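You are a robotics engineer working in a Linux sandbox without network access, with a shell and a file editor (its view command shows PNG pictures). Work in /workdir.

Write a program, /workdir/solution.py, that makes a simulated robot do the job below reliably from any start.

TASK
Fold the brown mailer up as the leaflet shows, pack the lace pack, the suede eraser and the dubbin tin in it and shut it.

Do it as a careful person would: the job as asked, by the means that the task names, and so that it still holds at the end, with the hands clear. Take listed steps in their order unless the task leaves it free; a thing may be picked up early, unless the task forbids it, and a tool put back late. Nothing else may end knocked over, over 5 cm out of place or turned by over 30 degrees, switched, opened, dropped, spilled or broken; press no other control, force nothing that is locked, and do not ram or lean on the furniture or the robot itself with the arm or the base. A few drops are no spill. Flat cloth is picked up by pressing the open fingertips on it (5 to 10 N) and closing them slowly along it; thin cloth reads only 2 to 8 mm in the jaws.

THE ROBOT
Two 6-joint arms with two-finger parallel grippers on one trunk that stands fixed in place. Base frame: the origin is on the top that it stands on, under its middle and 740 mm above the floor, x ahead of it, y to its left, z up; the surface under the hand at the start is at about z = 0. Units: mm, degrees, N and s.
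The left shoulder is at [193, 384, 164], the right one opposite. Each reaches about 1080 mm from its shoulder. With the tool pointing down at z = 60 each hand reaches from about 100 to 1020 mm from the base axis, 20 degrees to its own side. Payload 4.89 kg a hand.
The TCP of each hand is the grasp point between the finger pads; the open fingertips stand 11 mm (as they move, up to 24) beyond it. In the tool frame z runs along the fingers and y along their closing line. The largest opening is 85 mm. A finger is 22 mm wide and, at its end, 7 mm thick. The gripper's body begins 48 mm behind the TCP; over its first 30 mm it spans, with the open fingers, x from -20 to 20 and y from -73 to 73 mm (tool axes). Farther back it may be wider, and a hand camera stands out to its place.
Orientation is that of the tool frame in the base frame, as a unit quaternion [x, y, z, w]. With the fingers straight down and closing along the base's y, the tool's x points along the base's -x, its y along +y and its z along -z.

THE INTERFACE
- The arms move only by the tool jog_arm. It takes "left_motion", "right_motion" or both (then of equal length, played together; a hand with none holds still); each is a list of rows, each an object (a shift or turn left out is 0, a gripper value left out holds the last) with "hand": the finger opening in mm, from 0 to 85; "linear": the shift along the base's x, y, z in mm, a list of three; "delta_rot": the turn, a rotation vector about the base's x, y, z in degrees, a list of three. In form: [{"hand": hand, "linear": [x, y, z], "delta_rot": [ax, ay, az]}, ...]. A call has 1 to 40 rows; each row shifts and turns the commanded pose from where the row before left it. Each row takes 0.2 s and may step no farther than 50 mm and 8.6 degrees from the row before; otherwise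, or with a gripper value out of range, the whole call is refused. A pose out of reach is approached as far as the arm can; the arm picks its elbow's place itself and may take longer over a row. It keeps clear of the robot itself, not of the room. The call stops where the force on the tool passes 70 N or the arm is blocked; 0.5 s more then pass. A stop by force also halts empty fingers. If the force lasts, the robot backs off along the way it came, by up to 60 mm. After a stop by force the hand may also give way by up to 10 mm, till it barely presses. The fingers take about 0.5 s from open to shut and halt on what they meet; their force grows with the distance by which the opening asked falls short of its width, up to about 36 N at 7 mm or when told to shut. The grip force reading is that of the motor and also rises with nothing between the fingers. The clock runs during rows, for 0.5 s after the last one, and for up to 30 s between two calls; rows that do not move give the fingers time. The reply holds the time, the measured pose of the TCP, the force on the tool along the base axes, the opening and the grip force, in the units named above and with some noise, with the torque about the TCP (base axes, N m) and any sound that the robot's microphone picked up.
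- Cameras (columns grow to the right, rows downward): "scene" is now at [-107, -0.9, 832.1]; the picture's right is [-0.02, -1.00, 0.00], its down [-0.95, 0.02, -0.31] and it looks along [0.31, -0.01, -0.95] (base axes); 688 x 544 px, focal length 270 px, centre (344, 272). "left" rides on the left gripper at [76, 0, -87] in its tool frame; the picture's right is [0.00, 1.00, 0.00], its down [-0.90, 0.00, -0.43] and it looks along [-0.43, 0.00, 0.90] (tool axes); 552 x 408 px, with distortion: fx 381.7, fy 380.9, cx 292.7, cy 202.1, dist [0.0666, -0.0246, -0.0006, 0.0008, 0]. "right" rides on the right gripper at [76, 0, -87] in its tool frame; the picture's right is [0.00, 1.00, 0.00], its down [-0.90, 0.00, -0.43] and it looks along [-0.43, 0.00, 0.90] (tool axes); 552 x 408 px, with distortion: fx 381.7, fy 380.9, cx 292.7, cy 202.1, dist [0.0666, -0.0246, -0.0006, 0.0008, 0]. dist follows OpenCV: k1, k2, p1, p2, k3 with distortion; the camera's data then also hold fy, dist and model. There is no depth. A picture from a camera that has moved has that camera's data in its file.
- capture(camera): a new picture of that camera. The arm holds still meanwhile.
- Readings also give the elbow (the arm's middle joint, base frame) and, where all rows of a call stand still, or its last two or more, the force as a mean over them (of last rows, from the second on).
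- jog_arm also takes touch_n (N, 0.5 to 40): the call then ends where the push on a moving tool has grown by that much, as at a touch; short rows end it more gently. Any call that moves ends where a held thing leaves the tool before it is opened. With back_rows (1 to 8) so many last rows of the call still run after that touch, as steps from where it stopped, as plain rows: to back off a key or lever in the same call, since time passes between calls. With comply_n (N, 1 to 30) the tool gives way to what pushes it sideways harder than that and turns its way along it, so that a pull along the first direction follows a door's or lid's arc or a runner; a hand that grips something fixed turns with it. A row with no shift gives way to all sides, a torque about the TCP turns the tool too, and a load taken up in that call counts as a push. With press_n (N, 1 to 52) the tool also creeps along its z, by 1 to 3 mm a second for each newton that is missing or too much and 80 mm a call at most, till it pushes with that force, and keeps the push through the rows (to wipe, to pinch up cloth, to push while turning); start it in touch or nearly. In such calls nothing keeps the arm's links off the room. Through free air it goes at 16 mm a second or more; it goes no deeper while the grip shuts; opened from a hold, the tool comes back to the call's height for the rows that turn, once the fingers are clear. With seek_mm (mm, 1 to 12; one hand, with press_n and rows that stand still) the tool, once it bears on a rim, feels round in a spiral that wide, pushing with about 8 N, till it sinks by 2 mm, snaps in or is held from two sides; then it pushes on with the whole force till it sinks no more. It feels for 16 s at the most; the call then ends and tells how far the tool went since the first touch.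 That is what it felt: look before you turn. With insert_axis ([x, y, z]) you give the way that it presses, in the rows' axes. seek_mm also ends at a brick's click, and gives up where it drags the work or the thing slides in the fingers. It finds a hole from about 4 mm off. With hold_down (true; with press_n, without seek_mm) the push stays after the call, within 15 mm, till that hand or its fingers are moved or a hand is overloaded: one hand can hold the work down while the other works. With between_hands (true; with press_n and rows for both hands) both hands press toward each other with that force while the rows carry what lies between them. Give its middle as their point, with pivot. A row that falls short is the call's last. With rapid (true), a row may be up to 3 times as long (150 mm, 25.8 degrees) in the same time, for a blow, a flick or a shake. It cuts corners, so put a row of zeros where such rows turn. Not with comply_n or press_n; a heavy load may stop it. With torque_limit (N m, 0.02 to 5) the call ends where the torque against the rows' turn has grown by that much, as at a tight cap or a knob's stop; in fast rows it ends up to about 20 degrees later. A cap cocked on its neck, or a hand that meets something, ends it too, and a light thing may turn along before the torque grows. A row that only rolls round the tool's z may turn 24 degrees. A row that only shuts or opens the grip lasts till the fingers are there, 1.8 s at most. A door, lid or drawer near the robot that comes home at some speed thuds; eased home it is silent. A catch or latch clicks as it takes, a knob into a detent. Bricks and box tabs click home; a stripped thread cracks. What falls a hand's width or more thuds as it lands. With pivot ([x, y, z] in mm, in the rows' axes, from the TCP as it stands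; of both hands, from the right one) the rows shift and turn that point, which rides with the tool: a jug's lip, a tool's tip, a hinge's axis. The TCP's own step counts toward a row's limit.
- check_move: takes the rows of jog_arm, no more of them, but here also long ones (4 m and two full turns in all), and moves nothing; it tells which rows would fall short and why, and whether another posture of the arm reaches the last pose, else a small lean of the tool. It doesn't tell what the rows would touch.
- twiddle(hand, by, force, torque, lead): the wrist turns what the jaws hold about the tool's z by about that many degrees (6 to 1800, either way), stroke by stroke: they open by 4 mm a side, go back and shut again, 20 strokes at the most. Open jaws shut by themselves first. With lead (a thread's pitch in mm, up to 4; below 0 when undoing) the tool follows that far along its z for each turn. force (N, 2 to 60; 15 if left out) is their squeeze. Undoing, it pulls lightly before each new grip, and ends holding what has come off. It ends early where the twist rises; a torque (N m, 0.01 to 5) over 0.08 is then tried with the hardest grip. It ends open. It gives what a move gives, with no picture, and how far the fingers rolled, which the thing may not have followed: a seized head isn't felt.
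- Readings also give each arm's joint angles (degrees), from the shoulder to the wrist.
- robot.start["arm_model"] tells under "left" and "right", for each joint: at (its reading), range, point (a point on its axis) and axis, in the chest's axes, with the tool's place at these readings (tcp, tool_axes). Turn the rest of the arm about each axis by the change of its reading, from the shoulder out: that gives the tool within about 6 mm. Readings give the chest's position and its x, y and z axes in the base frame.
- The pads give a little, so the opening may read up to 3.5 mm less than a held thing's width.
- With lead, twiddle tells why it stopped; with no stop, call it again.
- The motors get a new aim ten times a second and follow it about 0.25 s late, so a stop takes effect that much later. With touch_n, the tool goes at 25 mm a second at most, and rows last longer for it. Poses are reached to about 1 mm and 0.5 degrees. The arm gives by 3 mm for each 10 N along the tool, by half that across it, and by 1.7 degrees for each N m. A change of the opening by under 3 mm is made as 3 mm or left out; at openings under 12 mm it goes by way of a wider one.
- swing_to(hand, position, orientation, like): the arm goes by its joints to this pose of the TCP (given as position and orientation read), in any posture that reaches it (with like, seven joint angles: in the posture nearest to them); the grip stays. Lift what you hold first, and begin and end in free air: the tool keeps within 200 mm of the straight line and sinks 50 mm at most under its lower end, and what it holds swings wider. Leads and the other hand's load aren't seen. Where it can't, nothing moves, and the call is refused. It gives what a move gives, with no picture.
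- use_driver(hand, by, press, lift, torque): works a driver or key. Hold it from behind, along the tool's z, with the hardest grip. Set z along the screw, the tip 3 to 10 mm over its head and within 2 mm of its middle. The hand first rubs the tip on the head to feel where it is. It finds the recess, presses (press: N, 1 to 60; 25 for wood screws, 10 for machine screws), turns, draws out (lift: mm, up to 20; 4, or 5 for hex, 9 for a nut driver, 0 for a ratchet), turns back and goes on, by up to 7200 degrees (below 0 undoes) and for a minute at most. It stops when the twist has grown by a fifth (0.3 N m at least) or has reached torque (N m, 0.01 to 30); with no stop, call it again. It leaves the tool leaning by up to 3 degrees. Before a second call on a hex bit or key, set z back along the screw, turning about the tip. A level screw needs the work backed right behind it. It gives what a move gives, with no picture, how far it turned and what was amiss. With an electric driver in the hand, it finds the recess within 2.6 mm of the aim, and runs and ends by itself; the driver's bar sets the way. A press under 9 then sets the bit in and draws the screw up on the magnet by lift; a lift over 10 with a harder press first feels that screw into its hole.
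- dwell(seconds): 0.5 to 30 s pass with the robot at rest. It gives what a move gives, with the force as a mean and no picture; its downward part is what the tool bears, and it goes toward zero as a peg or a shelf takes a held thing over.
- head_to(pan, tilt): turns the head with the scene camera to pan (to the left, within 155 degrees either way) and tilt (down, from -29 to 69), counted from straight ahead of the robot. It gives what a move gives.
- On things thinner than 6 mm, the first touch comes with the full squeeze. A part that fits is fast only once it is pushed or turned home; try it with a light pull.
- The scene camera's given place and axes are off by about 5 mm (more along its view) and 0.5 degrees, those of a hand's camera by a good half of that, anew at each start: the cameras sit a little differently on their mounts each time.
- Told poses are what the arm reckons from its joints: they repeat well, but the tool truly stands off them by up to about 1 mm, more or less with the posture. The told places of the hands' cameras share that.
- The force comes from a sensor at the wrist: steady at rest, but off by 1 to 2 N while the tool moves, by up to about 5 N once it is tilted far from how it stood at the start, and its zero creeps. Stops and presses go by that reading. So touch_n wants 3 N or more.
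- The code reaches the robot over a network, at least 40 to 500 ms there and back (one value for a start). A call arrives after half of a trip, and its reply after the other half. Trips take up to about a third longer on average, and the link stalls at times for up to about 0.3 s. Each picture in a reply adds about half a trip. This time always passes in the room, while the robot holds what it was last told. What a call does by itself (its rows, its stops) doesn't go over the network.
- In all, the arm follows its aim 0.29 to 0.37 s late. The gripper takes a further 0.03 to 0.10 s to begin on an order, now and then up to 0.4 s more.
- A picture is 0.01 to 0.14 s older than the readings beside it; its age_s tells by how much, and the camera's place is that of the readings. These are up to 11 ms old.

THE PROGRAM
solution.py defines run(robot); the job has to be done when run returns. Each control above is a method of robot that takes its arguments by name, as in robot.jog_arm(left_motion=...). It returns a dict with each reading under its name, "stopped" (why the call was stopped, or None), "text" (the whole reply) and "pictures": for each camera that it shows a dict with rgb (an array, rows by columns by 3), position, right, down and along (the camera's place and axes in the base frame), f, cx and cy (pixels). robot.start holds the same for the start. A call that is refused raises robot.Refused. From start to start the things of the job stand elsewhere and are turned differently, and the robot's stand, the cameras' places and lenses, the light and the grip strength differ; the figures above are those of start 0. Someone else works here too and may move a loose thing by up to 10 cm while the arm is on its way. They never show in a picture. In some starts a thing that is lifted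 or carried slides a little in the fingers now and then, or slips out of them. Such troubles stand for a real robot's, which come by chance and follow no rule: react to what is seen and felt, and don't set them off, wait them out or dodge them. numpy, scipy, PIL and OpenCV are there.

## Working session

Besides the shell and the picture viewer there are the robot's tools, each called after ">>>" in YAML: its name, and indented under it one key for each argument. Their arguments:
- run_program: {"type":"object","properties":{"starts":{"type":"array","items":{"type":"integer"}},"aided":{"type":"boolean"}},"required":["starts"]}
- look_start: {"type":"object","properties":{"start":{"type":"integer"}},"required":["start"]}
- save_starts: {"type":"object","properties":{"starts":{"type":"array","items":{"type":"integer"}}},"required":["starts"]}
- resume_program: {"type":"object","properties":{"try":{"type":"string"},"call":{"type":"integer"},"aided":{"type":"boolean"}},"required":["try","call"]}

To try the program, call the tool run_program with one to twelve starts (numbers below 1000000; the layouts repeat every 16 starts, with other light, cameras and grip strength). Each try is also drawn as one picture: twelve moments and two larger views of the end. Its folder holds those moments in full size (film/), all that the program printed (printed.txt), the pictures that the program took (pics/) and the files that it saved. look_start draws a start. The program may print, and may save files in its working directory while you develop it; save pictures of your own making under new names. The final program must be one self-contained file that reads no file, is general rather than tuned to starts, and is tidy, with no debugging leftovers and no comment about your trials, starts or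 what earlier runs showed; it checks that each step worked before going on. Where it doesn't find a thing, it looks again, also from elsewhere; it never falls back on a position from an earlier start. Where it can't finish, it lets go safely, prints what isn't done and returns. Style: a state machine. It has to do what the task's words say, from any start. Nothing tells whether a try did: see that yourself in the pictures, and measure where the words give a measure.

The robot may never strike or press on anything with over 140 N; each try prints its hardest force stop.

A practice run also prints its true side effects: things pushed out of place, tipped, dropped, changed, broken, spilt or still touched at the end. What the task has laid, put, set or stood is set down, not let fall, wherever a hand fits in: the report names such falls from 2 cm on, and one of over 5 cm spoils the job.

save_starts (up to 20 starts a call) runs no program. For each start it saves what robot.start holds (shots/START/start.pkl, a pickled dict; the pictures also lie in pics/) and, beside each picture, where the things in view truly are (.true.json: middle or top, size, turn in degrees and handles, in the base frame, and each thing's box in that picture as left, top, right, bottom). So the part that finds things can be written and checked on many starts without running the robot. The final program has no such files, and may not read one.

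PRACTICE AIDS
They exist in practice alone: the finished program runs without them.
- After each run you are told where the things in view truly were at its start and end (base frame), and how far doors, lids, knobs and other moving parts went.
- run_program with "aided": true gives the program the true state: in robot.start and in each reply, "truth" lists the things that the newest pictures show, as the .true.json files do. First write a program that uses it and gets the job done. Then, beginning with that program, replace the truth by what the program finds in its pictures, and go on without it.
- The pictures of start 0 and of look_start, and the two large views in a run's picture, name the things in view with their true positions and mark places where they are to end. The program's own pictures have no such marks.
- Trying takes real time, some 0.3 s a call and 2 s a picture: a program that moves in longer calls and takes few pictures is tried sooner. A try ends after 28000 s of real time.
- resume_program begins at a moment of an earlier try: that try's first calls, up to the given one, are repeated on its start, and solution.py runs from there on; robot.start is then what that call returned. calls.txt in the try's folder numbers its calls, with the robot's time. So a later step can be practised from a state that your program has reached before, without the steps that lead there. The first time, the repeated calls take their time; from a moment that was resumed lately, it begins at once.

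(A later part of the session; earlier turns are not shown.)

```bash
cd /workdir; cat src/b_paths.py
```

```text
# ---------------------------------------------------------------- paths
# In a mailer's frame u runs to the right and v toward the lid, from the middle of the floor.

FLAT_PLACE = Frame(210, -115, -85)
FRONT_PLACE = Frame(278, -80, -72)
EAR_PLACES = {RIGHT: Frame(282, -78, -78), LEFT: Frame(295, -75, -93)}
SIDE_PLACES = {LEFT: Frame(295, -75, -93), RIGHT: Frame(290, 10, -85)}
BOX_PLACE = Frame(315, -20, -82)
SPARE_PLACE = Frame(225, 115, -90)
LEFT_ASIDE = BASE.tool((110, 760, 440), 180)

SIDE_RAISE = [(264, 4, 0, 0), (256, 4, 0, 0), (243, 46, 0, 0), (221, 80, 8, 0), (168, 108, 25, 40), (118, 122, 35, 85),
              (80, 125, 35, 85), (58, 119, 35, 85), (42, 103, 35, 80)]
SIDE_REGRIP = [(70, 135, 35, 85), (85, 100, 35, 85)]
SIDE_ROLL = [(34, 80, 35, 68), (40, 56, 20, 53), (56, 36, 5, 35), (59, 21, 0, 32)]
SIDE_SQUEEZE = [(25, 21), (19, 21), (14, 21), (11, 21), (10, 20), (9, 18.5), (8, 17), (7, 15.5)]
FLAP_CREASE = [(-3, 3), (-15, 30), (-28, 60), (-38, 85), (-42, 105)]
FLAP_GATHER = [(-8, 25, 24, 80), (0, 52, 24, 80), (8, 75, 24, 80), (10, 95, 22, 70), (10, 110, 20, 52),
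               (10, 120, 20, 38.8), (30, 120, 0, 38.8), (47, 120, -17, 38.8), (64, 120, -34, 38.8)]
PACKING = [(98, 0), (66, 0), (55, 0.25), (45, 0.52), (36, 0.78), (28, 1)]
LID_PUSH = [(64, 36, -34, 38.8), (68, 36, -5, 62), (78, 30, 0, 62), (86, 25, 0, 62), (90, 25, 0, 62)]


def on_wall(end, angle, along, out=0.0):
    """(v, z) of a point of the front (-1) or back (1) wall, out from its middle plane."""
    return end * (51.5 + along * cosd(angle) + out * sind(angle)), 1.6 + along * sind(angle) - out * cosd(angle)


def on_lid(lid, flap, along, out=0.0):
    """(v, z) of a point along the flap from its crease (below 0: along the lid), out from its outside."""
    angle = lid + flap * (along > 0)
    return (vec(51.5, 77.1) + 99.5 * vec(-sind(lid), cosd(lid)) + along * vec(-sind(angle), cosd(angle))
            + (out + 1.6) * vec(cosd(angle), sind(angle)))


def floor_hold_pose(M):
    return M.tool((40, -8, 7), -130, (-130, 18), opening=70)


def panel_hold_pose(M):
    return M.tool((158, 0, 3.2), 20, (20, 28), lead=11)


def side_hold_pose(M):
    return M.tool((92.3, 10, 78), 0, (0, 25))


def front_pinch_pose(M, u=50, lean=12):
    return M.tool((u, -51.5, 42), 0, (0, lean))


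def flap_pinch_pose(M, angle, u=0, lean=0):
    """Jaws on the tuck flap, with the back wall and the lid standing at this angle."""
    return M.tool((u, 51.5, 206), 0, (0, lean)).turned(M.point(0, 51.5, 1.6), np.cross(M.way(0, 1, 0), Z), angle - 90)


def chain_hook_pose(M, angle):
    """Finger behind the far end of the tuck flap."""
    camera, tilt = np.interp(angle, [40, 72], [0, 70]), np.interp(angle, [40, 50, 72], [0, 8, 34])
    return M.against((10, *on_wall(1, angle, 241)), (0, 1, 0), camera, (90, tilt)).backed(-24)


def back_push_pose(M, angle):
    along = np.interp(angle, [76, 82, 90, 100], [190, 150, 105, 58])
    tilt = np.interp(angle, [90, 100, 150], [36, 33, 0])
    return M.against((10, *on_wall(1, angle, along, 1.6)), (0, sind(angle), -cosd(angle)), 70, (90, tilt))


def front_hook_pose(M, angle, below=14):
    v, z = on_wall(-1, angle, 75.5, 1.6)
    return M.tool((-30, v, max(z - below, 2)), -90, lead=-11)


def front_push_pose(M, angle):
    lean = -90, np.interp(angle, [110, 150], [0, 10])
    return M.against((-30, *on_wall(-1, angle, 58, 1.6)), (0, -sind(angle), -cosd(angle)), -90, lean)


def ear_spot(end, angle, along, height):
    spot = (85 + along * cosd(angle) + 1.6 * sind(angle),
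            end * (51.5 - along * sind(angle) + 1.6 * cosd(angle)), height)
    return spot, (sind(angle), end * cosd(angle), 0)


def back_ear_pose(M, angle, along=34):
    return M.against(*ear_spot(1, angle, along, 16), -5, (-5, 45))


def front_ear_pose(M, angle):
    return M.against(*ear_spot(-1, angle, 30, 48), 0)


def side_pose(M, u, z, lean, opening):
    """Jaws across the side wall, the inner finger's tip at (u, z)."""
    centre = (u + opening / 2 * cosd(lean), -16, z - opening / 2 * sind(lean))
    return M.tool(centre, -90, (0, lean), opening=opening)


def wing_pose(M, angle):
    spot = (77.5 + 40 * cosd(angle) + 1.6 * sind(angle), 51.5 - 40 * sind(angle) + 1.6 * cosd(angle), 125)
    lean = np.interp(angle, [40, 100, 170], [10, -55, -62]), np.interp(angle, [100, 170], [20, 32])
    return M.against(spot, (sind(angle), cosd(angle), 0), -90, lean)


def crease_pose(M, lid, flap):
    """Jaws on the tuck flap, pointing at its crease."""
    return M.tool((42, *on_lid(lid, flap, 30, -1.6)), 0, (-90, lid + flap))


def jaws_across(M, tip, finger, lean, opening):
    """Jaws across the lid with the front (-1) or the rear (1) finger's tip at (v, z); lean is backward."""
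    v, z = tip - finger * opening / 2 * vec(cosd(lean), -sind(lean))
    return M.tool((20, v, z), 0, (90, lean), opening=opening)


def gather_pose(M, lid, flap, lean, opening):
    return jaws_across(M, on_lid(lid, flap, 36), -1, lean, opening)


def lid_pose(M, lid, behind, lean, opening):
    return jaws_across(M, on_lid(lid, 0, -behind), 1, lean, opening)


def carry_pose(place, z, opening):
    """Jaws across a good whose length runs along the place's u."""
    return place.tool((0, 0, z), 0, (0, 12), opening=opening)


def packing_pose(B, u, v, z, opening):
    """Fingertips in the box, rolled so that the wrist stays over its middle."""
    pose = B.tool((u, v, z), -90, (-90, 12), opening=opening)
    return pose.turned(pose.point, B.way(0, 1, 0), -u / 2)


def view_pose(eye, target, below):
    """The hand's camera at eye, looking at target, with the picture's lower side toward below."""
    along = unit(target - eye)
    down = unit(below - along * (below @ along))
    x, z = -0.903 * down - 0.429 * along, -0.429 * down + 0.903 * along
    axes = np.column_stack([unit(x), np.cross(down, along), unit(z)])
    tip = vec(0, 0, fingertip(85))
    return Pose(eye + axes @ (tip - vec(76, 0, -87)), axes, tip, 85.0)
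```

```bash
cd /workdir; cat src/d_job.py
```

```text
# ---------------------------------------------------------------- the job

State = namedtuple('State', 'aim stroke reached tries')


class Job:
    """The strokes, and the states that run them."""

    def __init__(self, robot):
        self.link = Link(robot)
        self.left, self.right = Hand(self.link, LEFT), Hand(self.link, RIGHT)
        self.hands = {LEFT: self.left, RIGHT: self.right}
        self.eye = Eye(self.right)
        self.locked, self.lid_down, self.attempt = set(), False, 0

    @property
    def box(self):
        return self.eye.box

    def folded(self, crease, least, side=0):
        return self.eye.shape[crease, side] >= least

    def stowed(self, good):
        """Whether a good lies in the box, clear of where the wings and the tuck flap come down."""
        place = self.eye.in_box(good)
        return bool(place) and not self.stowage_fault(good, place).any()

    def stowage_fault(self, good, place):
        """The least shift (u, v) that would bring a good within bounds."""
        u, v, _ = self.box.local(place.origin)
        half = np.abs(self.box.axes.T @ place.axes)[:2, :2] @ (good.length / 2, good.width / 2)
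        half_u, half_v = half if good.length > good.width else (good.width / 2,) * 2
        return vec(np.clip(u, half_u - 75, 75 - half_u) - u, max(half_v - 46.5 - v, 0))

    def is_shut(self):
        return self.lid_down and self.folded('flap', 75) and all(self.folded('wing', 80, side) for side in self.hands)

    def states(self):
        def ears(side):
            return State(f'fold the {self.hands[side].name} ears in', lambda: self.fold_ears(side),
                         lambda: self.folded('back ear', 45, side) and self.folded('front ear', 78, side), 3)

        def roll(side):
            return State(f'start the {self.hands[side].name} wall', lambda: self.roll(side),
                         lambda: self.folded('outer', 10, side), 3)

        def lock(side):
            return State(f'lock the {self.hands[side].name} wall', lambda: self.fold_side(side),
                         lambda: side in self.locked, 4)

        def pack(good):
            return State(f'pack the {good.name}', lambda: self.pack(good), lambda: self.stowed(good), 7)

        def wing(side):
            return State(f'fold the {self.hands[side].name} wing', lambda: self.fold_wing(side),
                         lambda: self.folded('wing', 84, side), 3)

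        return [
            State('find the mailer', self.survey, lambda: self.eye.found, 3),
            State('lift the lid off the table', self.raise_lid, lambda: self.folded('back', 11), 4),
            State('make room round the mailer', self.shift, lambda: self.box.near(FLAT_PLACE, 10, 5), 9),
            State('raise the lid', self.raise_lid, lambda: self.folded('back', 27), 3),
            State('fold the back wall', self.crease_back, lambda: self.folded('back', 70), 3),
            State('move the mailer out', self.carry, lambda: self.box.near(FRONT_PLACE, 18, 6), 4),
            State('raise the front wall', self.raise_front, lambda: self.folded('front', 14), 4),
            State('fold the front wall', self.crease_front, lambda: self.folded('front', 74), 3),
            ears(RIGHT), ears(LEFT), roll(LEFT), lock(LEFT), roll(RIGHT), lock(RIGHT),
            State('set the box ready', self.set_ready, lambda: self.box.near(BOX_PLACE, 12, 4), 3),
            *map(pack, GOODS),
            State('set the goods right', self.repack, lambda: all(map(self.stowed, GOODS)), 4),
            wing(LEFT), wing(RIGHT),
            State('fold the tuck flap', self.crease_flap, lambda: self.folded('flap', 35), 3),
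            State('shut the lid', self.shut, self.is_shut, 3),
        ]

    def work(self, state):
        """Repeat a state's stroke till its goal holds."""
        trouble = 'it does not stay so'
        for self.attempt in range(state.tries):
            if state.reached():
                return
            try:
                state.stroke()
            except Failed as failure:
                trouble = str(failure)
                print(f'{state.aim}: {trouble}')
            self.clear()
            if self.eye.found:
                self.eye.look()
        if not state.reached():
            raise Failed(trouble)

    def clear(self):
        """Take both hands off the mailer."""
        self.right.withdraw()
        if np.linalg.norm(self.left.aim.point - LEFT_ASIDE.point) > 5:
            self.left.park()

    # -- holding and moving the mailer

    def take_front(self, side, goal=None, **grip):
        """Pinch the front wall with that side's hand and slide the mailer to the goal."""
        hand = self.hands[side]
        self.hands[-side].park()
        hand.pinch(front_pinch_pose(self.box.mirrored(side), **grip), 44)
        if goal:
            self.slide(side, goal, **grip)

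    def slide(self, side, goal, **grip):
        hand, there = self.hands[side], front_pinch_pose(goal.mirrored(side), **grip)
        hand.fly(hand.aim.shifted(2 * Z), there.shifted(2 * Z), there, step=10, turn=3, holding=True)
        self.eye.expect_at(goal)

    def take_flap(self, **grip):
        """Pinch the tuck flap with the right hand and stand the back wall upright by it."""
        angle = self.eye.shape[BACK]
        self.right.pinch(flap_pinch_pose(self.box, angle, **grip), 85, 60)
        self.right.move(*[flap_pinch_pose(self.box, a, **grip) for a in np.linspace(angle, 90, 8)],
                        step=8, turn=3, holding=True)

    def shift(self):
        B = self.box
        if B.near(FLAT_PLACE, 10):
            self.turn(FLAT_PLACE.yaw)
        else:
            self.right.drag(B.tool((20, -10, 3.2), 0, (-120, 20)), FLAT_PLACE.origin - B.origin)
            self.eye.expect_at(Frame(FLAT_PLACE.x, FLAT_PLACE.y, B.yaw))

    def turn(self, yaw):
        """Pin the floor with one finger and push the lid round it with the other."""
        B, side = self.box, LEFT if yaw < self.box.yaw else RIGHT
        pusher, pin = self.hands[side], self.hands[-side]
        v, z = on_wall(1, self.eye.shape[BACK], 190)

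        def spot(heading, gap=0):
            return Frame(B.x, B.y, heading, side=side).tool((72.5 + gap, v, z - 14), 0, (0, 14), lead=-11)

        pusher.park()
        pin.hold(B.mirrored(-side).tool((0, 0, 3.2), 0), 4)
        pusher.reach(spot(B.yaw, 25))
        beyond = yaw + 2.5 * side
        pusher.move(*[spot(heading) for heading in np.linspace(B.yaw, beyond, 12)], spot(beyond, 25), step=6)
        pusher.park()
        self.eye.expect_at(Frame(B.x, B.y, yaw))

    def carry(self):
        self.take_flap()
        there = flap_pinch_pose(FRONT_PLACE, 90)
        self.right.move(self.right.aim.shifted(8 * Z), there.shifted(8 * Z), step=8, turn=3, holding=True)
        self.eye.expect_at(FRONT_PLACE)
        self.right.feel(there.shifted(-8 * Z))

    def set_ready(self):
        self.take_front(LEFT, BOX_PLACE)

    # -- folding

    def survey(self):
        self.eye.survey(vec(*[(200, -85), (260, -200), (260, 40)][self.attempt], 0))

    def raise_lid(self):
        """Lift the back wall, the lid and the flap as one, by friction on the flap's side edge.

        The farther the blank is turned to the right, the sooner the flap would meet the holder's wrist."""
        M, angle = self.box.mirrored(LEFT), self.eye.shape[BACK]
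        self.right.hold(floor_hold_pose(self.box), 50)
        v, z = on_wall(1, angle, 196.5)
        start = M.local(self.left.catch_edge(M.tool((85, v, z - 8), 0, lead=-11), M.way(-1, 0, 0), 7).point)

        def arc(a):
            way = vec(*on_wall(1, a, 193.5, 1.3)) - on_wall(1, angle, 193.5, 1.3)
            tip = start + vec(np.interp(a - angle, [0, 8, 50, 100], [0, -2, -2.5, -1]), *way)
            return M.tool(tip, 0, (0, np.interp(a, [15, 60], [0, 14])), lead=-11)

        top = np.interp(self.box.yaw, [-122, -105, -94], [72, 86, 104])
        self.eye.expect(BACK, 0.65 * top - 30)
        self.left.move(*map(arc, np.arange(angle, top + 1, 2)), *map(arc, np.arange(top - 2, top / 2 - 3, -2)))
        self.left.move(self.left.aim.shifted(M.way(30, 0, 0)), step=5)
        self.left.fly(self.left.aim.shifted(M.way(60, 0, 60)))
        self.left.park()

    def crease_back(self):
        """Push the back wall far over, so that it springs back to upright."""
        B, hand, angle = self.box, self.right, self.eye.shape[BACK]
        hand.park()
        self.left.hold(panel_hold_pose(B.mirrored(LEFT)), 45)
        hand.reach(chain_hook_pose(B, angle).shifted(B.way(0, 18, 0)))
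        self.expect_wall('back', 82)
        hand.move(*[chain_hook_pose(B, a) for a in np.linspace(angle, 72, 8)], step=12)
        hand.move(*[back_push_pose(B, a) for a in np.arange(76, 145, 4)], step=10)
        self.press(hand, 28 + 4 * self.attempt)
        hand.move(*[back_push_pose(B, a) for a in np.arange(140, 99, -4)], step=8)
        behind = back_push_pose(B, 100)
        hand.move(behind.shifted(B.way(0, 35, 0)), behind.shifted(B.way(0, 70, 30)), step=8)
        hand.fly(hand.raised(hand.aim.shifted(B.way(0, 20, 0))))

    def expect_wall(self, wall, angle):
        """Pushing a wall far over bends its ears back a little."""
        self.eye.expect((wall, 0), angle)
        for side in self.hands:
            self.eye.expect((wall + ' ear', side), -15)

    def press(self, hand, force):
        hand.bear(force)
        hand.bear(force)
        hand.move(hand.aim.shifted(10 * Z), step=10)

    def raise_front(self):
        """Lift the front wall by friction on its edge."""
        B, angle = self.box, self.eye.shape[FRONT]
        self.right.hold(B.tool((35, -18, 3.2), 0, (0, 10), lead=11), 45)
        v, z = on_wall(-1, angle, 75.5)
        start = self.left.catch_edge(B.tool((-35, v - 11, z - 8), -90, lead=-11), B.way(0, 1, 0), 12)

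        def arc(a):
            way = vec(*on_wall(-1, a, 75.5, 1.6)) - on_wall(-1, angle, 75.5, 1.6)
            return start.shifted(B.way(0, *way) + B.way(0, -3, -10) * np.interp(a, [20, 45], [0, 1]))

        self.eye.expect(FRONT, 25)
        self.left.move(*map(arc, np.arange(angle, 61, 2)), step=4)
        self.left.move(self.left.aim.shifted(B.way(0, -45, -25)), step=5)
        self.left.park()

    def crease_front(self):
        """Push the front wall far over, so that it springs back to upright."""
        B, hand, angle = self.box, self.right, self.eye.shape[FRONT]
        hand.park()
        self.left.hold(panel_hold_pose(B.mirrored(LEFT)), 45)
        hand.reach(front_hook_pose(B, angle).shifted(B.way(0, -12, 0)))
        self.expect_wall('front', 86)
        hand.move(*[front_hook_pose(B, a) for a in np.arange(angle, 75, 4)], step=6)
        hand.move(*[front_push_pose(B, a) for a in np.linspace(90, 144, 13)], step=7)
        self.press(hand, 31 + 3 * self.attempt)
        hand.move(*[front_push_pose(B, a) for a in np.linspace(140, 90, 12)], front_hook_pose(B, 70), step=8)
        hand.fly(hand.raised(hand.aim))

    def fold_ears(self, side):
        self.take_front(-side, EAR_PLACES[side])
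        hand, M = self.hands[side], self.box.mirrored(side)
        if not self.folded('back ear', 45, side):
            start = back_ear_pose(M, -22, 38).shifted(M.way(0, 9, 0))
            hand.reach(start.shifted(M.way(70, 0, 50)), start)
            self.eye.expect(('back ear', side), 66)
            hand.move(*[back_ear_pose(M, a) for a in between([-20, 135, 40], 20)], step=10)
            hand.fly(hand.aim.shifted(M.way(50, -10, 40)))
        if not self.folded('front ear', 78, side):
            hand.reach(front_ear_pose(M, -45))
            self.eye.expect(('front ear', side), 88)
            for swing in ([-45, 90, 168], [168, 75]):
                hand.move(*[front_ear_pose(M, a) for a in between(swing, 13)], step=8)
        hand.park()
        if side == RIGHT:
            self.slide(LEFT, EAR_PLACES[LEFT])

    def roll(self, side):
        """Tip the mailer onto a side wall, so that the table starts its crease."""
        self.take_front(-side, SIDE_PLACES[side])
        hand, M = self.hands[-side], self.box.mirrored(side)
        home, crease, axis = hand.aim, M.point(88, 0, 1.6), np.cross(Z, M.way(1, 0, 0))
        self.eye.expect(('outer', side), 25)
        hand.fly(*[home.turned(crease, axis, a).shifted(min(a / 5, 1.5) * Z) for a in between([0, 60, 0], 20)],
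                 holding=True)

    def fold_side(self, side):
        """Roll the side wall up and over the ears, squeeze its tab into the slot and press it home."""
        if side == LEFT:
            self.take_flap(u=35, lean=8)
        else:
            self.take_front(LEFT)
        hand, M, clicks = self.hands[side], self.box.mirrored(side), self.link.clicks
        begun = self.eye.shape['top', side] + self.eye.shape['inner', side] > 60
        path = [side_pose(M, *knot) for knot in (SIDE_REGRIP if begun else SIDE_RAISE) + SIDE_ROLL]
        hand.reach(path[0])
        for crease in ('outer', 'top', 'inner'):
            self.eye.expect((crease, side), 90)
        hand.move(*path[1:], step=7, turn=4)
        for opening, z in SIDE_SQUEEZE:
            hand.aim = hand.aim.opened(opening)
            hand.move(*[side_pose(M, 89.5 - (max(opening + 1, 9.5) + opening) / 2, z, 0, opening)] * 4, step=3)
        hand.grip(22)
        top = M.tool((85, -12, 80), -90)
        hand.move(hand.aim.at_height(100), top.at_height(100), step=20)
        if hand.feel(top.shifted(-8 * Z)):
            hand.bear(15)
        hand.park()
        if self.link.clicks == clicks:
            raise Failed('the tab did not click')
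        self.locked.add(side)
        for crease, angle in (('back ear', 90), ('front ear', 90), ('outer', 90), ('top', 88), ('inner', 90)):
            self.eye.settle((crease, side), angle)
        for crease in (BACK, FRONT):
            self.eye.settle(crease, 87 + 1.5 * len(self.locked))

    def fold_wing(self, side):
        self.take_front(-side, u=38, lean=8)
        hand, M = self.hands[side], self.box.mirrored(side)
        hand.reach(wing_pose(M, -25))
        self.eye.expect(('wing', side), 90)
        for swing in ([-25, 80, 185], [185, 70]):
            hand.move(*[wing_pose(M, a) for a in between(swing, 14)], step=10)
        hand.park()

    def crease_flap(self):
        self.take_front(LEFT, u=38, lean=8)
        B, hand = self.box, self.right
        hand.pinch(crease_pose(B, *FLAP_CREASE[0]), 70)
        self.eye.expect(LID, -6)
        self.eye.expect(FLAP, 47)
        hand.move(*[crease_pose(B, *knot) for knot in between(FLAP_CREASE, 8) + between([FLAP_CREASE[-1], (5, 45)], 16)],
                  step=8, turn=4, holding=True)
        hand.park()
        self.left.grip(25)
        self.left.move(self.left.aim.shifted(B.way(0, -3, 45)), step=20)
        self.left.move(self.left.aim.shifted(B.way(0, -40, 10)))

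    def shut(self):
        """Gather flap and lid between the jaws, swing them into the box and push the lid home."""
        B, hand = self.box, self.right
        hand.park()
        self.left.hold(side_hold_pose(B.mirrored(LEFT)), 22)
        hand.reach(gather_pose(B, *FLAP_GATHER[0]))
        for crease in (LID, FLAP, ('wing', LEFT), ('wing', RIGHT)):
            self.eye.expect(crease, 90)
        hand.move(*[gather_pose(B, *knot) for knot in between(FLAP_GATHER, 6)], step=6, turn=4)
        hand.move(*[lid_pose(B, *knot) for knot in between(LID_PUSH, 6)], step=6, turn=4)
        hand.bear(10)
        hand.park()
        self.left.park()
        hand.land(B.tool((0, -35, 80), 0))
        self.lid_down = hand.aim.point[2] < 80.5

    # -- packing

    def pack(self, good):
        place = self.eye.in_box(good)
        if not self.box.near(BOX_PLACE, 30, 12):
            self.set_ready()
        elif place:
            self.nudge(good, place)
        else:
            self.left.reach(LEFT_ASIDE)
            try:
                self.pick(good)
                self.put(good)
            except Failed:
                self.set_aside(good)
                raise

    def repack(self):
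        self.pack(next(good for good in GOODS if not self.stowed(good)))

    def pick(self, good):
        hand = self.right
        place = self.eye.find(good)
        astride = carry_pose(place, 0, good.width + 13)
        hand.fly(astride.at_height(34))
        calm = hand.read('torque')
        hand.feel(astride.at_height(-2), 4, missed='there is nothing under the fingers')
        if hand.aim.point[2] > 11:
            hand.move(hand.aim.shifted(-2 * Z))
            self.draw_clear(good, place, np.sign((calm - hand.read('torque')) @ place.way(1, 0, 0)))
            raise Failed(f'there is no room for the fingers beside the {good.name}')
        hand.move(carry_pose(place, hand.aim.point[2] + 3.5, good.width).opened(astride.opening))
        if abs(hand.grip(good.width - 8) - good.width) > 5:
            hand.grip(astride.opening)
            raise Failed(f'the {good.name} is not between the jaws')
        hand.move(hand.aim.at_height(45), step=12, holding=True)

    def draw_clear(self, good, place, side):
        """Slide a good toward its free side, unless the finger met it because it has been moved."""
        self.right.move(self.right.aim.at_height(60))
        if self.eye.follow(good, place).near(place, 5):
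            self.right.drag(carry_pose(place, 21, 0), place.way(0, 14 * side, 0))

    def put(self, good):
        """Carry a good low to the box, over its rim and down to its place on the floor."""
        B, hand = self.box, self.right

        def path(v):
            return [packing_pose(B, share * good.u, v, z, good.width).opened(hand.aim.opening) for z, share in PACKING]

        above = path(good.v)[0]
        beside = above.shifted(B.way(-150, -50, 0))
        hand.move(beside.at_height(45), beside, above, step=25, holding=True)
        v = good.v - self.eye.overhang(good) @ B.way(0, 1, 0)
        hand.move(path(v)[0], holding=True)
        if hand.feel(path(v)[1], 4, step=3):
            raise Failed(f'the {good.name} meets the rim')
        hand.move(*path(v)[2:], step=8, holding=True)
        hand.feel(path(v)[-1].at_height(0), 3.5, step=1.5)
        hand.grip(good.width + 6)
        hand.move(*path(v)[:0:-1], step=12)
        hand.fly(hand.aim.shifted(B.way(0, -15, 0)).at_height(120), hand.raised(hand.aim.shifted(B.way(0, -25, 0))))

    def set_aside(self, good):
        """Set what the jaws still hold down on the table beside the box."""
        hand = self.right
        if hand.holds():
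            spare = carry_pose(SPARE_PLACE, 100, good.width).opened(hand.aim.opening)
            hand.move(hand.aim.at_height(100), spare, spare.at_height(35), step=20)
            hand.feel(spare.at_height(-2), 3.5, step=1.5)
            hand.grip(good.width + 14)

    def nudge(self, good, place):
        """Hold the box down and draw a good that lies in it clear of the walls."""
        B, fault = self.box, self.stowage_fault(good, place)
        u, v, _ = B.local(place.origin)
        self.right.park()
        self.left.hold(side_hold_pose(B.mirrored(LEFT)), 15)
        self.right.drag(packing_pose(B, u, v, 20, 0), B.way(*(fault + np.sign(fault) * (4, 2.5)), 0))


def run(robot):
    job = Job(robot)
    states = job.states()
    while states:
        try:
            job.work(states[0])
        except Failed as failure:
            print(f'Could not {states[0].aim}: {failure}.')
            print('Not done: ' + ', '.join(state.aim for state in states) + '.')
            break
        states.pop(0)
    try:
        job.clear()
        job.right.park()
    except Failed as failure:
        print(f'Could not clear the hands: {failure}.')
```

```bash
cd /workdir; cat src/c_sight.py
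```

```text
# ---------------------------------------------------------------- shapes

def strip(length, near, far=None):
    return [(0, -near), (length, -(far or near)), (length, far or near), (0, near)]


def block(along, across, up):
    return np.array([(a, b, c) for a in along for b in across for c in up], float)


def mailer_panels():
    """Each crease: the panel that it is on, its place and heading there, and the outline beyond it."""
    ear = [(0, 3), (43, 3), (47, 7), (47, 61), (24, 74.5), (0, 74.5)]
    wing = [(0, 3), (20, 7), (37, 16), (52, 29), (65.5, 45), (65.5, 70), (0, 96)]
    flap = [(a, side * b) for a, b in [(0, 72.5), (46, 72.5), (58, 69), (65.5, 61), (68.5, 50)] for side in (-1, 1)]
    panels = {FLOOR: (None, (51.5, 0), 180, strip(103, 88)),
              BACK: (None, (51.5, 0), 0, strip(75.5, 85)),
              FRONT: (FLOOR, (103, 0), 0, strip(75.5, 85)),
              LID: (BACK, (75.5, 0), 0, strip(99.5, 77.5)),
              FLAP: (LID, (99.5, 0), 0, flap)}
    for side in (LEFT, RIGHT):
        panels.update({('back ear', side): (BACK, (0, 85 * side), 90 * side, ear),
                       ('front ear', side): (FRONT, (0, 85 * side), 90 * side, ear),
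                       ('wing', side): (LID, (0, 77.5 * side), 90 * side, wing),
                       ('outer', side): (FLOOR, (51.5, 88 * side), 90 * side, strip(76, 53.5)),
                       ('top', side): (('outer', side), (76, 0), 0, strip(6.5, 49)),
                       ('inner', side): (('top', side), (6.5, 0), 0, strip(74, 49, 46.5))})
    return {crease: (parent, vec(*place, 0), np.column_stack([bearing(heading), abs(bearing(heading + 90)), Z]),
                     np.array([(*corner, face) for face in (-1.6, 1.6) for corner in outline]))
            for crease, (parent, place, heading, outline) in panels.items()}


FLOOR, BACK, FRONT, LID, FLAP = (('floor', 0), ('back', 0), ('front', 0), ('lid', 0), ('flap', 0))
PANELS = mailer_panels()
PLACE = {'x': 30, 'y': 30, 'yaw': 10}
MOUNT = {('mount', i): spread for i, spread in enumerate([2, 2, 4, 0.3, 0.3, 0.3])}

# A good is known by its coloured solids and their range of tint, counted from the card's; its place in
# the box is at (u, v), and length leaves room for the eraser's bare end whichever way it points.
Good = namedtuple('Good', 'name solids tints length width u v')
SLEEVE = [block((-22, 22), across, up)
          for across, up in [((-14.2, 14.2), (16, 17)), ((-14.2, -14), (2, 17)), ((14, 14.2), (2, 17))]]
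TIN_LID = [np.array([26.7 * bearing(a) + z * Z for a in range(0, 360, 18) for z in (10, 17)])]
GOODS = (Good('lace pack', [block((-44.7, 44.7), (-15.7, 15.7), (1, 17))], ((-0.2, 0.38), (0.2, 9)), 90, 32, -48, 2.5),
         Good('suede eraser', SLEEVE, ((-9, -0.25), (-0.42, 9)), 84, 29, 49, 2),
         Good('dubbin tin', TIN_LID, ((0.25, -9), (9, 0.08)), 54, 54, 1, 2))


def frame_of(shape):
    return Frame(shape['x'], shape['y'], shape['yaw'])


def panel_frames(shape):
    """Origin and axes of each panel: away from its crease, along it, and toward the inside."""
    box = frame_of(shape)
    frames = {None: (box.point(0, 0, 1.6), box.axes[:, [1, 0, 2]])}
    for crease, (parent, place, heading, _) in PANELS.items():
        (origin, axes), c, s = frames[parent], cosd(shape[crease]), sind(shape[crease])
        frames[crease] = origin + axes @ place, axes @ heading @ np.array([[c, 0, -s], [0, 1, 0], [s, 0, c]])
    return frames


def mailer_solids(shape):
    frames = panel_frames(shape)
    return [frames[crease][0] + panel[3] @ frames[crease][1].T for crease, panel in PANELS.items()]


def good_solids(good, shape):
    place = frame_of(shape)
    return [place.point(0, 0, shape['z']) + solid @ (place.axes @ spin(shape['tilt'] * Y)).T for solid in good.solids]


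# ---------------------------------------------------------------- sight

FINGERS = [np.int32([(0, 408), (0, 372), (45, 345), (105, 272), (148, 268), (155, 320), (108, 408)]),
           np.int32([(437, 268), (430, 320), (478, 408), (552, 408), (552, 355), (482, 272)])]


class View:
    """A picture without distortion; match is 1 where it shows the thing sought, -1 where not, 0 where unknown."""

    def __init__(self, picture, zoom=1.0):
        focal, centre = vec(picture['f'], picture['fy']), vec(picture['cx'], picture['cy'])
        self.focal, self.centre = zoom * focal, zoom * (centre + 0.5) - 0.5
        self.position = np.array(picture['position'])
        self.axes = np.column_stack([picture[axis] for axis in ('right', 'down', 'along')])
        lens = np.column_stack([focal[0] * X, focal[1] * Y, vec(*centre, 1)]), np.array(picture['dist'])
        layers = np.dstack([picture['rgb'], cv2.fillPoly(np.ones(picture['rgb'].shape[:2]), FINGERS, 0)])
        layers = cv2.resize(cv2.undistort(np.float32(layers), *lens), None, None, zoom, zoom, cv2.INTER_AREA)
        self.free = cv2.erode(layers[..., 3], np.ones((11, 11)), borderValue=0) > 0.99
        self.rgb = cv2.GaussianBlur(layers[..., :3], (0, 0), 0.7)
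        logs = np.log(self.rgb + 4)
        self.brightness, self.tint = logs[..., 1], logs[..., :2] - logs[..., 1:]
        self.match = None

    def camera(self, shape):
        mount = [shape[key] for key in MOUNT]
        return self.position + self.axes @ mount[:3], self.axes @ spin(mount[3:])

    def project(self, points, shape):
        position, axes = self.camera(shape)
        local = (points - position) @ axes
        return self.centre + self.focal * local[..., :2] / np.maximum(local[..., 2:], 1)

    def locate(self, pixel, z, shape):
        """The point at height z that a pixel shows."""
        position, axes = self.camera(shape)
        ray = axes @ vec(*(pixel - self.centre) / self.focal, 1)
        return position + ray * (z - position[2]) / ray[2]

    def outlines(self, solids, shape):
        return np.split(self.project(np.vstack(solids), shape), np.cumsum([len(solid) for solid in solids[:-1]]))

    def paint(self, solids, shape, shrink=1):
        canvas = np.zeros(np.array(self.free.shape) // shrink, np.uint8)
        for pixels in self.outlines(solids, shape):
            cv2.fillConvexPoly(canvas, cv2.convexHull(np.int32(((pixels + 0.5) / shrink - 0.5) * 8)), 1, shift=3)
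        return canvas

    def edges(self, solids, shape, reach):
        """Points on the solids' outline (two corners and a share), each with its normal and the picture's edge."""
        marks, first = [], 0
        for pixels in self.outlines(solids, shape):
            hull = cv2.convexHull(pixels.astype(np.float32), returnPoints=False)[:, 0]
            for a, b in zip(hull, np.roll(hull, -1)):
                count = int(np.linalg.norm(pixels[b] - pixels[a]) / 5)
                marks += [(first + a, first + b, (i + 0.5) / count) for i in range(count)]
            first += len(pixels)
        marks, corners = np.reshape(marks, (-1, 3)), np.vstack(solids)
        ends = self.project(corners[marks[:, :2].astype(int)], shape)
        normals = (ends[:, 1] - ends[:, 0])[:, ::-1] * [1, -1]
        normals /= np.linalg.norm(normals, axis=1, keepdims=True)
        spots = self.project(marked(corners, marks), shape)

        def across(picture, steps):
            return sample(picture, spots[:, None] + steps[:, None] * normals[:, None])

        bare = across(self.paint(solids, shape), vec(2.5, 5)).max(axis=1) < 0.5
        seen = bare & (across(self.free, vec(-3, 3)).min(axis=1) > 0.5)
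        steps = np.arange(-reach - 2, reach + 2.1, 0.5)
        drop = cv2.filter2D(across(self.match, steps), -1, np.sign(np.arange(4., -5, -1))[None] / 8)[:, 4:-4]
        best = np.argmax(drop - 0.15 * np.abs(steps[4:-4]) / reach, axis=1)
        edges = spots + steps[4 + best, None] * normals
        clear = drop[np.arange(len(best)), best] > 0.4
        return marks[seen], normals[seen], edges[seen], clear[seen]


def sample(picture, pixels):
    return cv2.remap(picture.astype(np.float32), pixels.astype(np.float32), None, cv2.INTER_LINEAR)


def marked(corners, marks):
    share = marks[:, 2:]
    return (1 - share) * corners[marks[:, 0].astype(int)] + share * corners[marks[:, 1].astype(int)]


class Fit:
    """Lays a model (from a shape to convex solids) on what the views show."""

    def __init__(self, model, views):
        self.model, self.views = model, views
        self.small = [cv2.resize(np.float32(view.match), None, fx=1 / 3, fy=1 / 3, interpolation=cv2.INTER_AREA)
                      for view in views]

    def cover(self, shape):
        """Pixels under the model that show the thing, less those that do not."""
        solids = self.model(shape)
        return 9 * sum(np.vdot(view.paint(solids, shape, 3), small) for view, small in zip(self.views, self.small))

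    def place(self, shape, turns, reach):
        """The best of the turns, and of the shifts within reach pixels."""
        view, margin, shapes = self.views[-1], reach // 3, []
        padded = cv2.copyMakeBorder(self.small[-1], *[margin] * 4, cv2.BORDER_CONSTANT, value=0)
        middle = vec(shape['x'], shape['y'], np.vstack(self.model(shape))[:, 2].mean())
        for turn in turns:
            turned = {**shape, 'yaw': shape['yaw'] + turn}
            figure = view.paint(self.model(turned), shape, 3).astype(np.float32)
            shift = 3 * (vec(*cv2.minMaxLoc(cv2.matchTemplate(padded, figure, cv2.TM_CCORR))[3]) - margin)
            turned['x'], turned['y'], _ = view.locate(view.project(middle, shape) + shift, middle[2], shape)
            shapes.append(turned)
        return max([shape] + shapes, key=self.cover)

    def bend(self, shape, crease, angles):
        """The best of a crease's angles; where the pictures do not tell, it stays as it is."""
        return max([shape] + [{**shape, crease: angle} for angle in angles],
                   key=lambda bent: self.cover(bent) - 4 * abs(bent[crease] - shape[crease]))

    def refine(self, shape, prior, spreads):
        """Draw the model's outline onto the pictures' edges; also gives the share of it that lies on them."""
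        keys, spread = list(spreads), np.array(list(spreads.values()), float)
        for reach in (12, 9, 6, 4, 3, 3):
            found = [view.edges(self.model(shape), shape, reach) for view in self.views]

            def misses(trial):
                corners = np.vstack(self.model(trial))
                return np.concatenate([((view.project(marked(corners, marks), trial) - edges) * normals).sum(axis=1)
                                       for view, (marks, normals, edges, _) in zip(self.views, found)])

            miss, clear, step = misses(shape), np.concatenate([edges[3] for edges in found]), np.zeros(len(keys))
            slopes = np.column_stack([(misses({**shape, key: shape[key] + 0.1}) - miss) / 0.1 for key in keys])
            pull = vec(*[prior[key] - shape[key] for key in keys]) / spread ** 2
            for scale in (reach, reach / 2, reach / 3, reach / 3):
                weighted = slopes.T * clear / (1 + ((miss + slopes @ step) / scale) ** 2) / 4
                step = np.linalg.solve(weighted @ slopes + np.diag(spread ** -2), pull - weighted @ miss)
            shape = {**shape, **{key: shape[key] + change for key, change in zip(keys, step)}}
        return shape, np.sum(clear & (np.abs(miss + slopes @ step) < 2)) / max(len(miss), 20)


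class Eye:
    """The right hand's camera, and what it has measured of the mailer."""

    def __init__(self, hand):
        self.hand, self.found, self.tint = hand, False, None
        self.shape = dict.fromkeys(['x', 'y', 'yaw', *PANELS, *MOUNT], 0.0)
        self.rest = dict.fromkeys(PANELS, 0.0)
        self.expected, self.settled, self.overview = {}, set(), None

    @property
    def box(self):
        return frame_of({**self.shape, **self.expected})

    def expect(self, crease, angle):
        self.expected[crease] = angle

    def expect_at(self, place):
        self.expected.update(x=place.x, y=place.y, yaw=place.yaw)

    def settle(self, crease, angle):
        """Take note of a crease that the locked walls keep at this angle."""
        self.shape[crease] = self.rest[crease] = angle
        self.expected.pop(crease, None)
        self.settled.add(crease)

    def view(self, zoom=1.0):
        return View(self.hand.link.robot.capture(camera=self.hand.name)['pictures'][self.hand.name], zoom)

    def card_view(self, pose):
        """In any light card is warmer than the table by the same amount; what is warmer still tells nothing."""
        self.hand.reach(pose)
        view = self.view()
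        warmth = view.tint.sum(axis=2)
        if not self.found:
            counts, levels = np.histogram(warmth[view.free], 200, (-0.6, 1.4))
            counts = np.convolve(counts, np.hanning(11), 'same')
            level = levels[np.argmax(counts[:-24] * counts[24:])] + 0.245
            self.tint = np.median(view.tint[np.abs(warmth - level) < 0.08], axis=0)
        view.match = np.interp(warmth - self.tint.sum(), [-0.22, -0.02, 0.08, 0.16], [-1, 1, 1, 0]) * view.free
        return view

    def survey(self, stand):
        """Find the flat blank, and from its known outline how the camera sits on its mount."""
        views = [self.card_view(view_pose(stand + 470 * Z, stand, X))]
        fit, shape = Fit(mailer_solids, views), {**self.shape, 'x': stand[0], 'y': stand[1], 'yaw': 0}
        for turns, reach in ((range(0, 360, 5), 180), (range(-4, 5), 30), ([0], 9)):
            shape = fit.place(shape, turns, reach)
        shape, agreement = fit.refine(shape, shape, PLACE)
        if agreement < 0.3:
            raise Failed('the blank is not in sight')
        box = frame_of(shape)
        middle = np.maximum(box.point(0, 50, 0), vec(200, -300, 0))
        views += [self.card_view(view_pose(middle + z * Z, middle, box.way(*below, 0)))
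                  for z, below in ((450, (-1, 0.1)), (450, (1, 0.1)), (260, (0, 1)))]
        shape, agreement = Fit(mailer_solids, views).refine(shape, shape, {**PLACE, **MOUNT})
        if agreement < 0.6:
            raise Failed('the views of the blank do not agree')
        self.shape, self.found = {**shape, 'yaw': (shape['yaw'] + 270) % 360 - 270}, True

    def look(self):
        """Measure the mailer anew; where the fit is poor, look from elsewhere and search more widely."""
        box, lying = self.box, max(self.shape[BACK], self.expected.get(BACK, 0)) < 50
        free = [crease for crease in PANELS if crease not in self.settled and (crease != FLOOR or lying)]
        loose = [crease for crease in free if crease in self.expected or crease in (FLOOR, BACK)]
        for u, v, z in ((0, -20, 440), (-50, -60, 480), (50, 0, 480)):
            eye = np.maximum(box.point(u, v, z), vec(190, -300, 0))
            view = self.card_view(view_pose(eye, box.point(0, 25, 0), box.way(0, 1, 0)))
            shape, agreement = self.measure(view, free, loose, 48 if u else 8)
            if agreement > 0.6:
                shape[BACK], shape[FLOOR] = shape[BACK] + shape[FLOOR], 0.0
                shape.update({ear: ear_angle(view, shape, ear) for ear in loose if 'ear' in ear[0] and shape[ear] > 20})
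                self.rest.update({crease: shape[crease] for crease in loose})
                self.shape, self.expected, self.overview = shape, {}, view
                return
            box, loose = frame_of(shape), free
        raise Failed('the mailer does not look as it should')

    def measure(self, view, free, loose, turn):
        """Search from both the expected and the last seen shape, and refine the better find."""
        fit, finds = Fit(mailer_solids, [view]), []
        for shape in [{**self.shape, **self.expected}] + [self.shape] * bool(self.expected):
            for turns, reach in ((range(-turn, turn + 1, 4), 120), ((-2, 0, 2), 15)):
                shape = fit.place(shape, turns, reach)
                for crease in loose:
                    shape = fit.bend(shape, crease, range(0, 25, 3) if crease == FLOOR else range(-21, 112, 3))
            finds.append(shape)
        shape = max(finds, key=fit.cover)
        spreads = {**dict.fromkeys(self.settled, 0.4), **dict.fromkeys(free, 2), **dict.fromkeys(loose, 10), **PLACE}
        return fit.refine(shape, {**shape, **self.rest, **{crease: shape[crease] for crease in loose}}, spreads)

    def spot(self, good, view, base=4.0, play=1.0):
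        """Where a good is whose underside is near the height base; None if the view does not show it."""
        tint = view.tint - self.tint
        inside = np.minimum(tint - good.tints[0], good.tints[1] - tint).min(axis=2)
        view.match = cv2.morphologyEx(np.clip(inside / 0.1, -1, 1), cv2.MORPH_CLOSE, np.ones((5, 5))) * view.free
        fit, best, place = Fit(lambda trial: good_solids(good, trial), [view]), 0.45, None
        _, _, blobs, middles = cv2.connectedComponentsWithStats(np.uint8(view.match > 0))
        for area, middle in zip(blobs[1:, cv2.CC_STAT_AREA], middles[1:]):
            x, y, _ = view.locate(middle, base + 14, self.shape)
            shape = {**self.shape, 'x': x, 'y': y, 'yaw': -90, 'z': base, 'tilt': 0}
            if 0.2 < area / max(view.paint(fit.model(shape), shape).sum(), 1) < 2:
                shape = fit.place(fit.place(shape, range(0, 180, 10), 21), range(-6, 7, 3), 9)
                shape, agreement = fit.refine(shape, shape, {**PLACE, 'z': play, 'tilt': play})
                if agreement > best:
                    yaw = (shape['yaw'] + 205) % 180 - 205 if good.length > good.width else -90
                    best, place = agreement, Frame(shape['x'], shape['y'], yaw)
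        return place

    def in_box(self, good):
        """Where the last look showed a good inside the box, or None."""
        place = self.spot(good, self.overview)
        return place if place and (np.abs(self.box.local(place.origin)[:2]) < (80, 50)).all() else None

    def find(self, good):
        """Search the tray, then the table round the box."""
        for eye, target, below in (((150, 90, 300), (130, 260, 0), Y), ((190, 40, 430), (240, 120, 0), X),
                                   ((200, -85, 470), (250, -85, 0), X)):
            self.hand.reach(view_pose(vec(*eye), vec(*target), below))
            place = self.spot(good, self.view())
            if place:
                self.hand.reach(carry_pose(place, 120, 85))
                return self.follow(good, place)
        raise Failed(f'the {good.name} is not in sight')

    def follow(self, good, place):
        """Come down over a good, looking again till it stays where it was seen."""
        for z in (120, 60, 60, 60):
            self.hand.fly(carry_pose(place, z, 85))
            before, place = place, self.spot(good, self.view())
            if not place:
                break
            if z == 60 and place.near(before, 5):
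                return place
        raise Failed(f'the {good.name} has been moved')

    def overhang(self, good):
        """How far the held good's middle is from the fingertips; where glare hides it, touch has to tell."""
        tips = self.hand.aim.point
        place = self.spot(good, self.view(0.5), tips[2] - 6, 2)
        overhang = (place.origin - tips) * (1, 1, 0) if place else np.zeros(3)
        if np.linalg.norm(overhang) > 16:
            raise Failed(f'the {good.name} has slid in the jaws')
        return overhang


def ear_angle(view, shape, ear):
    """A folded ear stands in front of other card, so it is told by the dark line of its cut edge."""
    rim = np.array(between([vec(4, 74.5, 0), vec(24, 74.5, 0), vec(46, 62, 0)], 10))

    def darkness(angle):
        origin, axes = panel_frames({**shape, ear: angle})[ear]
        on, beside = sample(view.brightness, view.project(origin + np.stack([rim, rim - 3.5 * Z]) @ axes.T, shape))
        return np.mean(beside - on)

    return float(max(range(15, 120), key=darkness))
```

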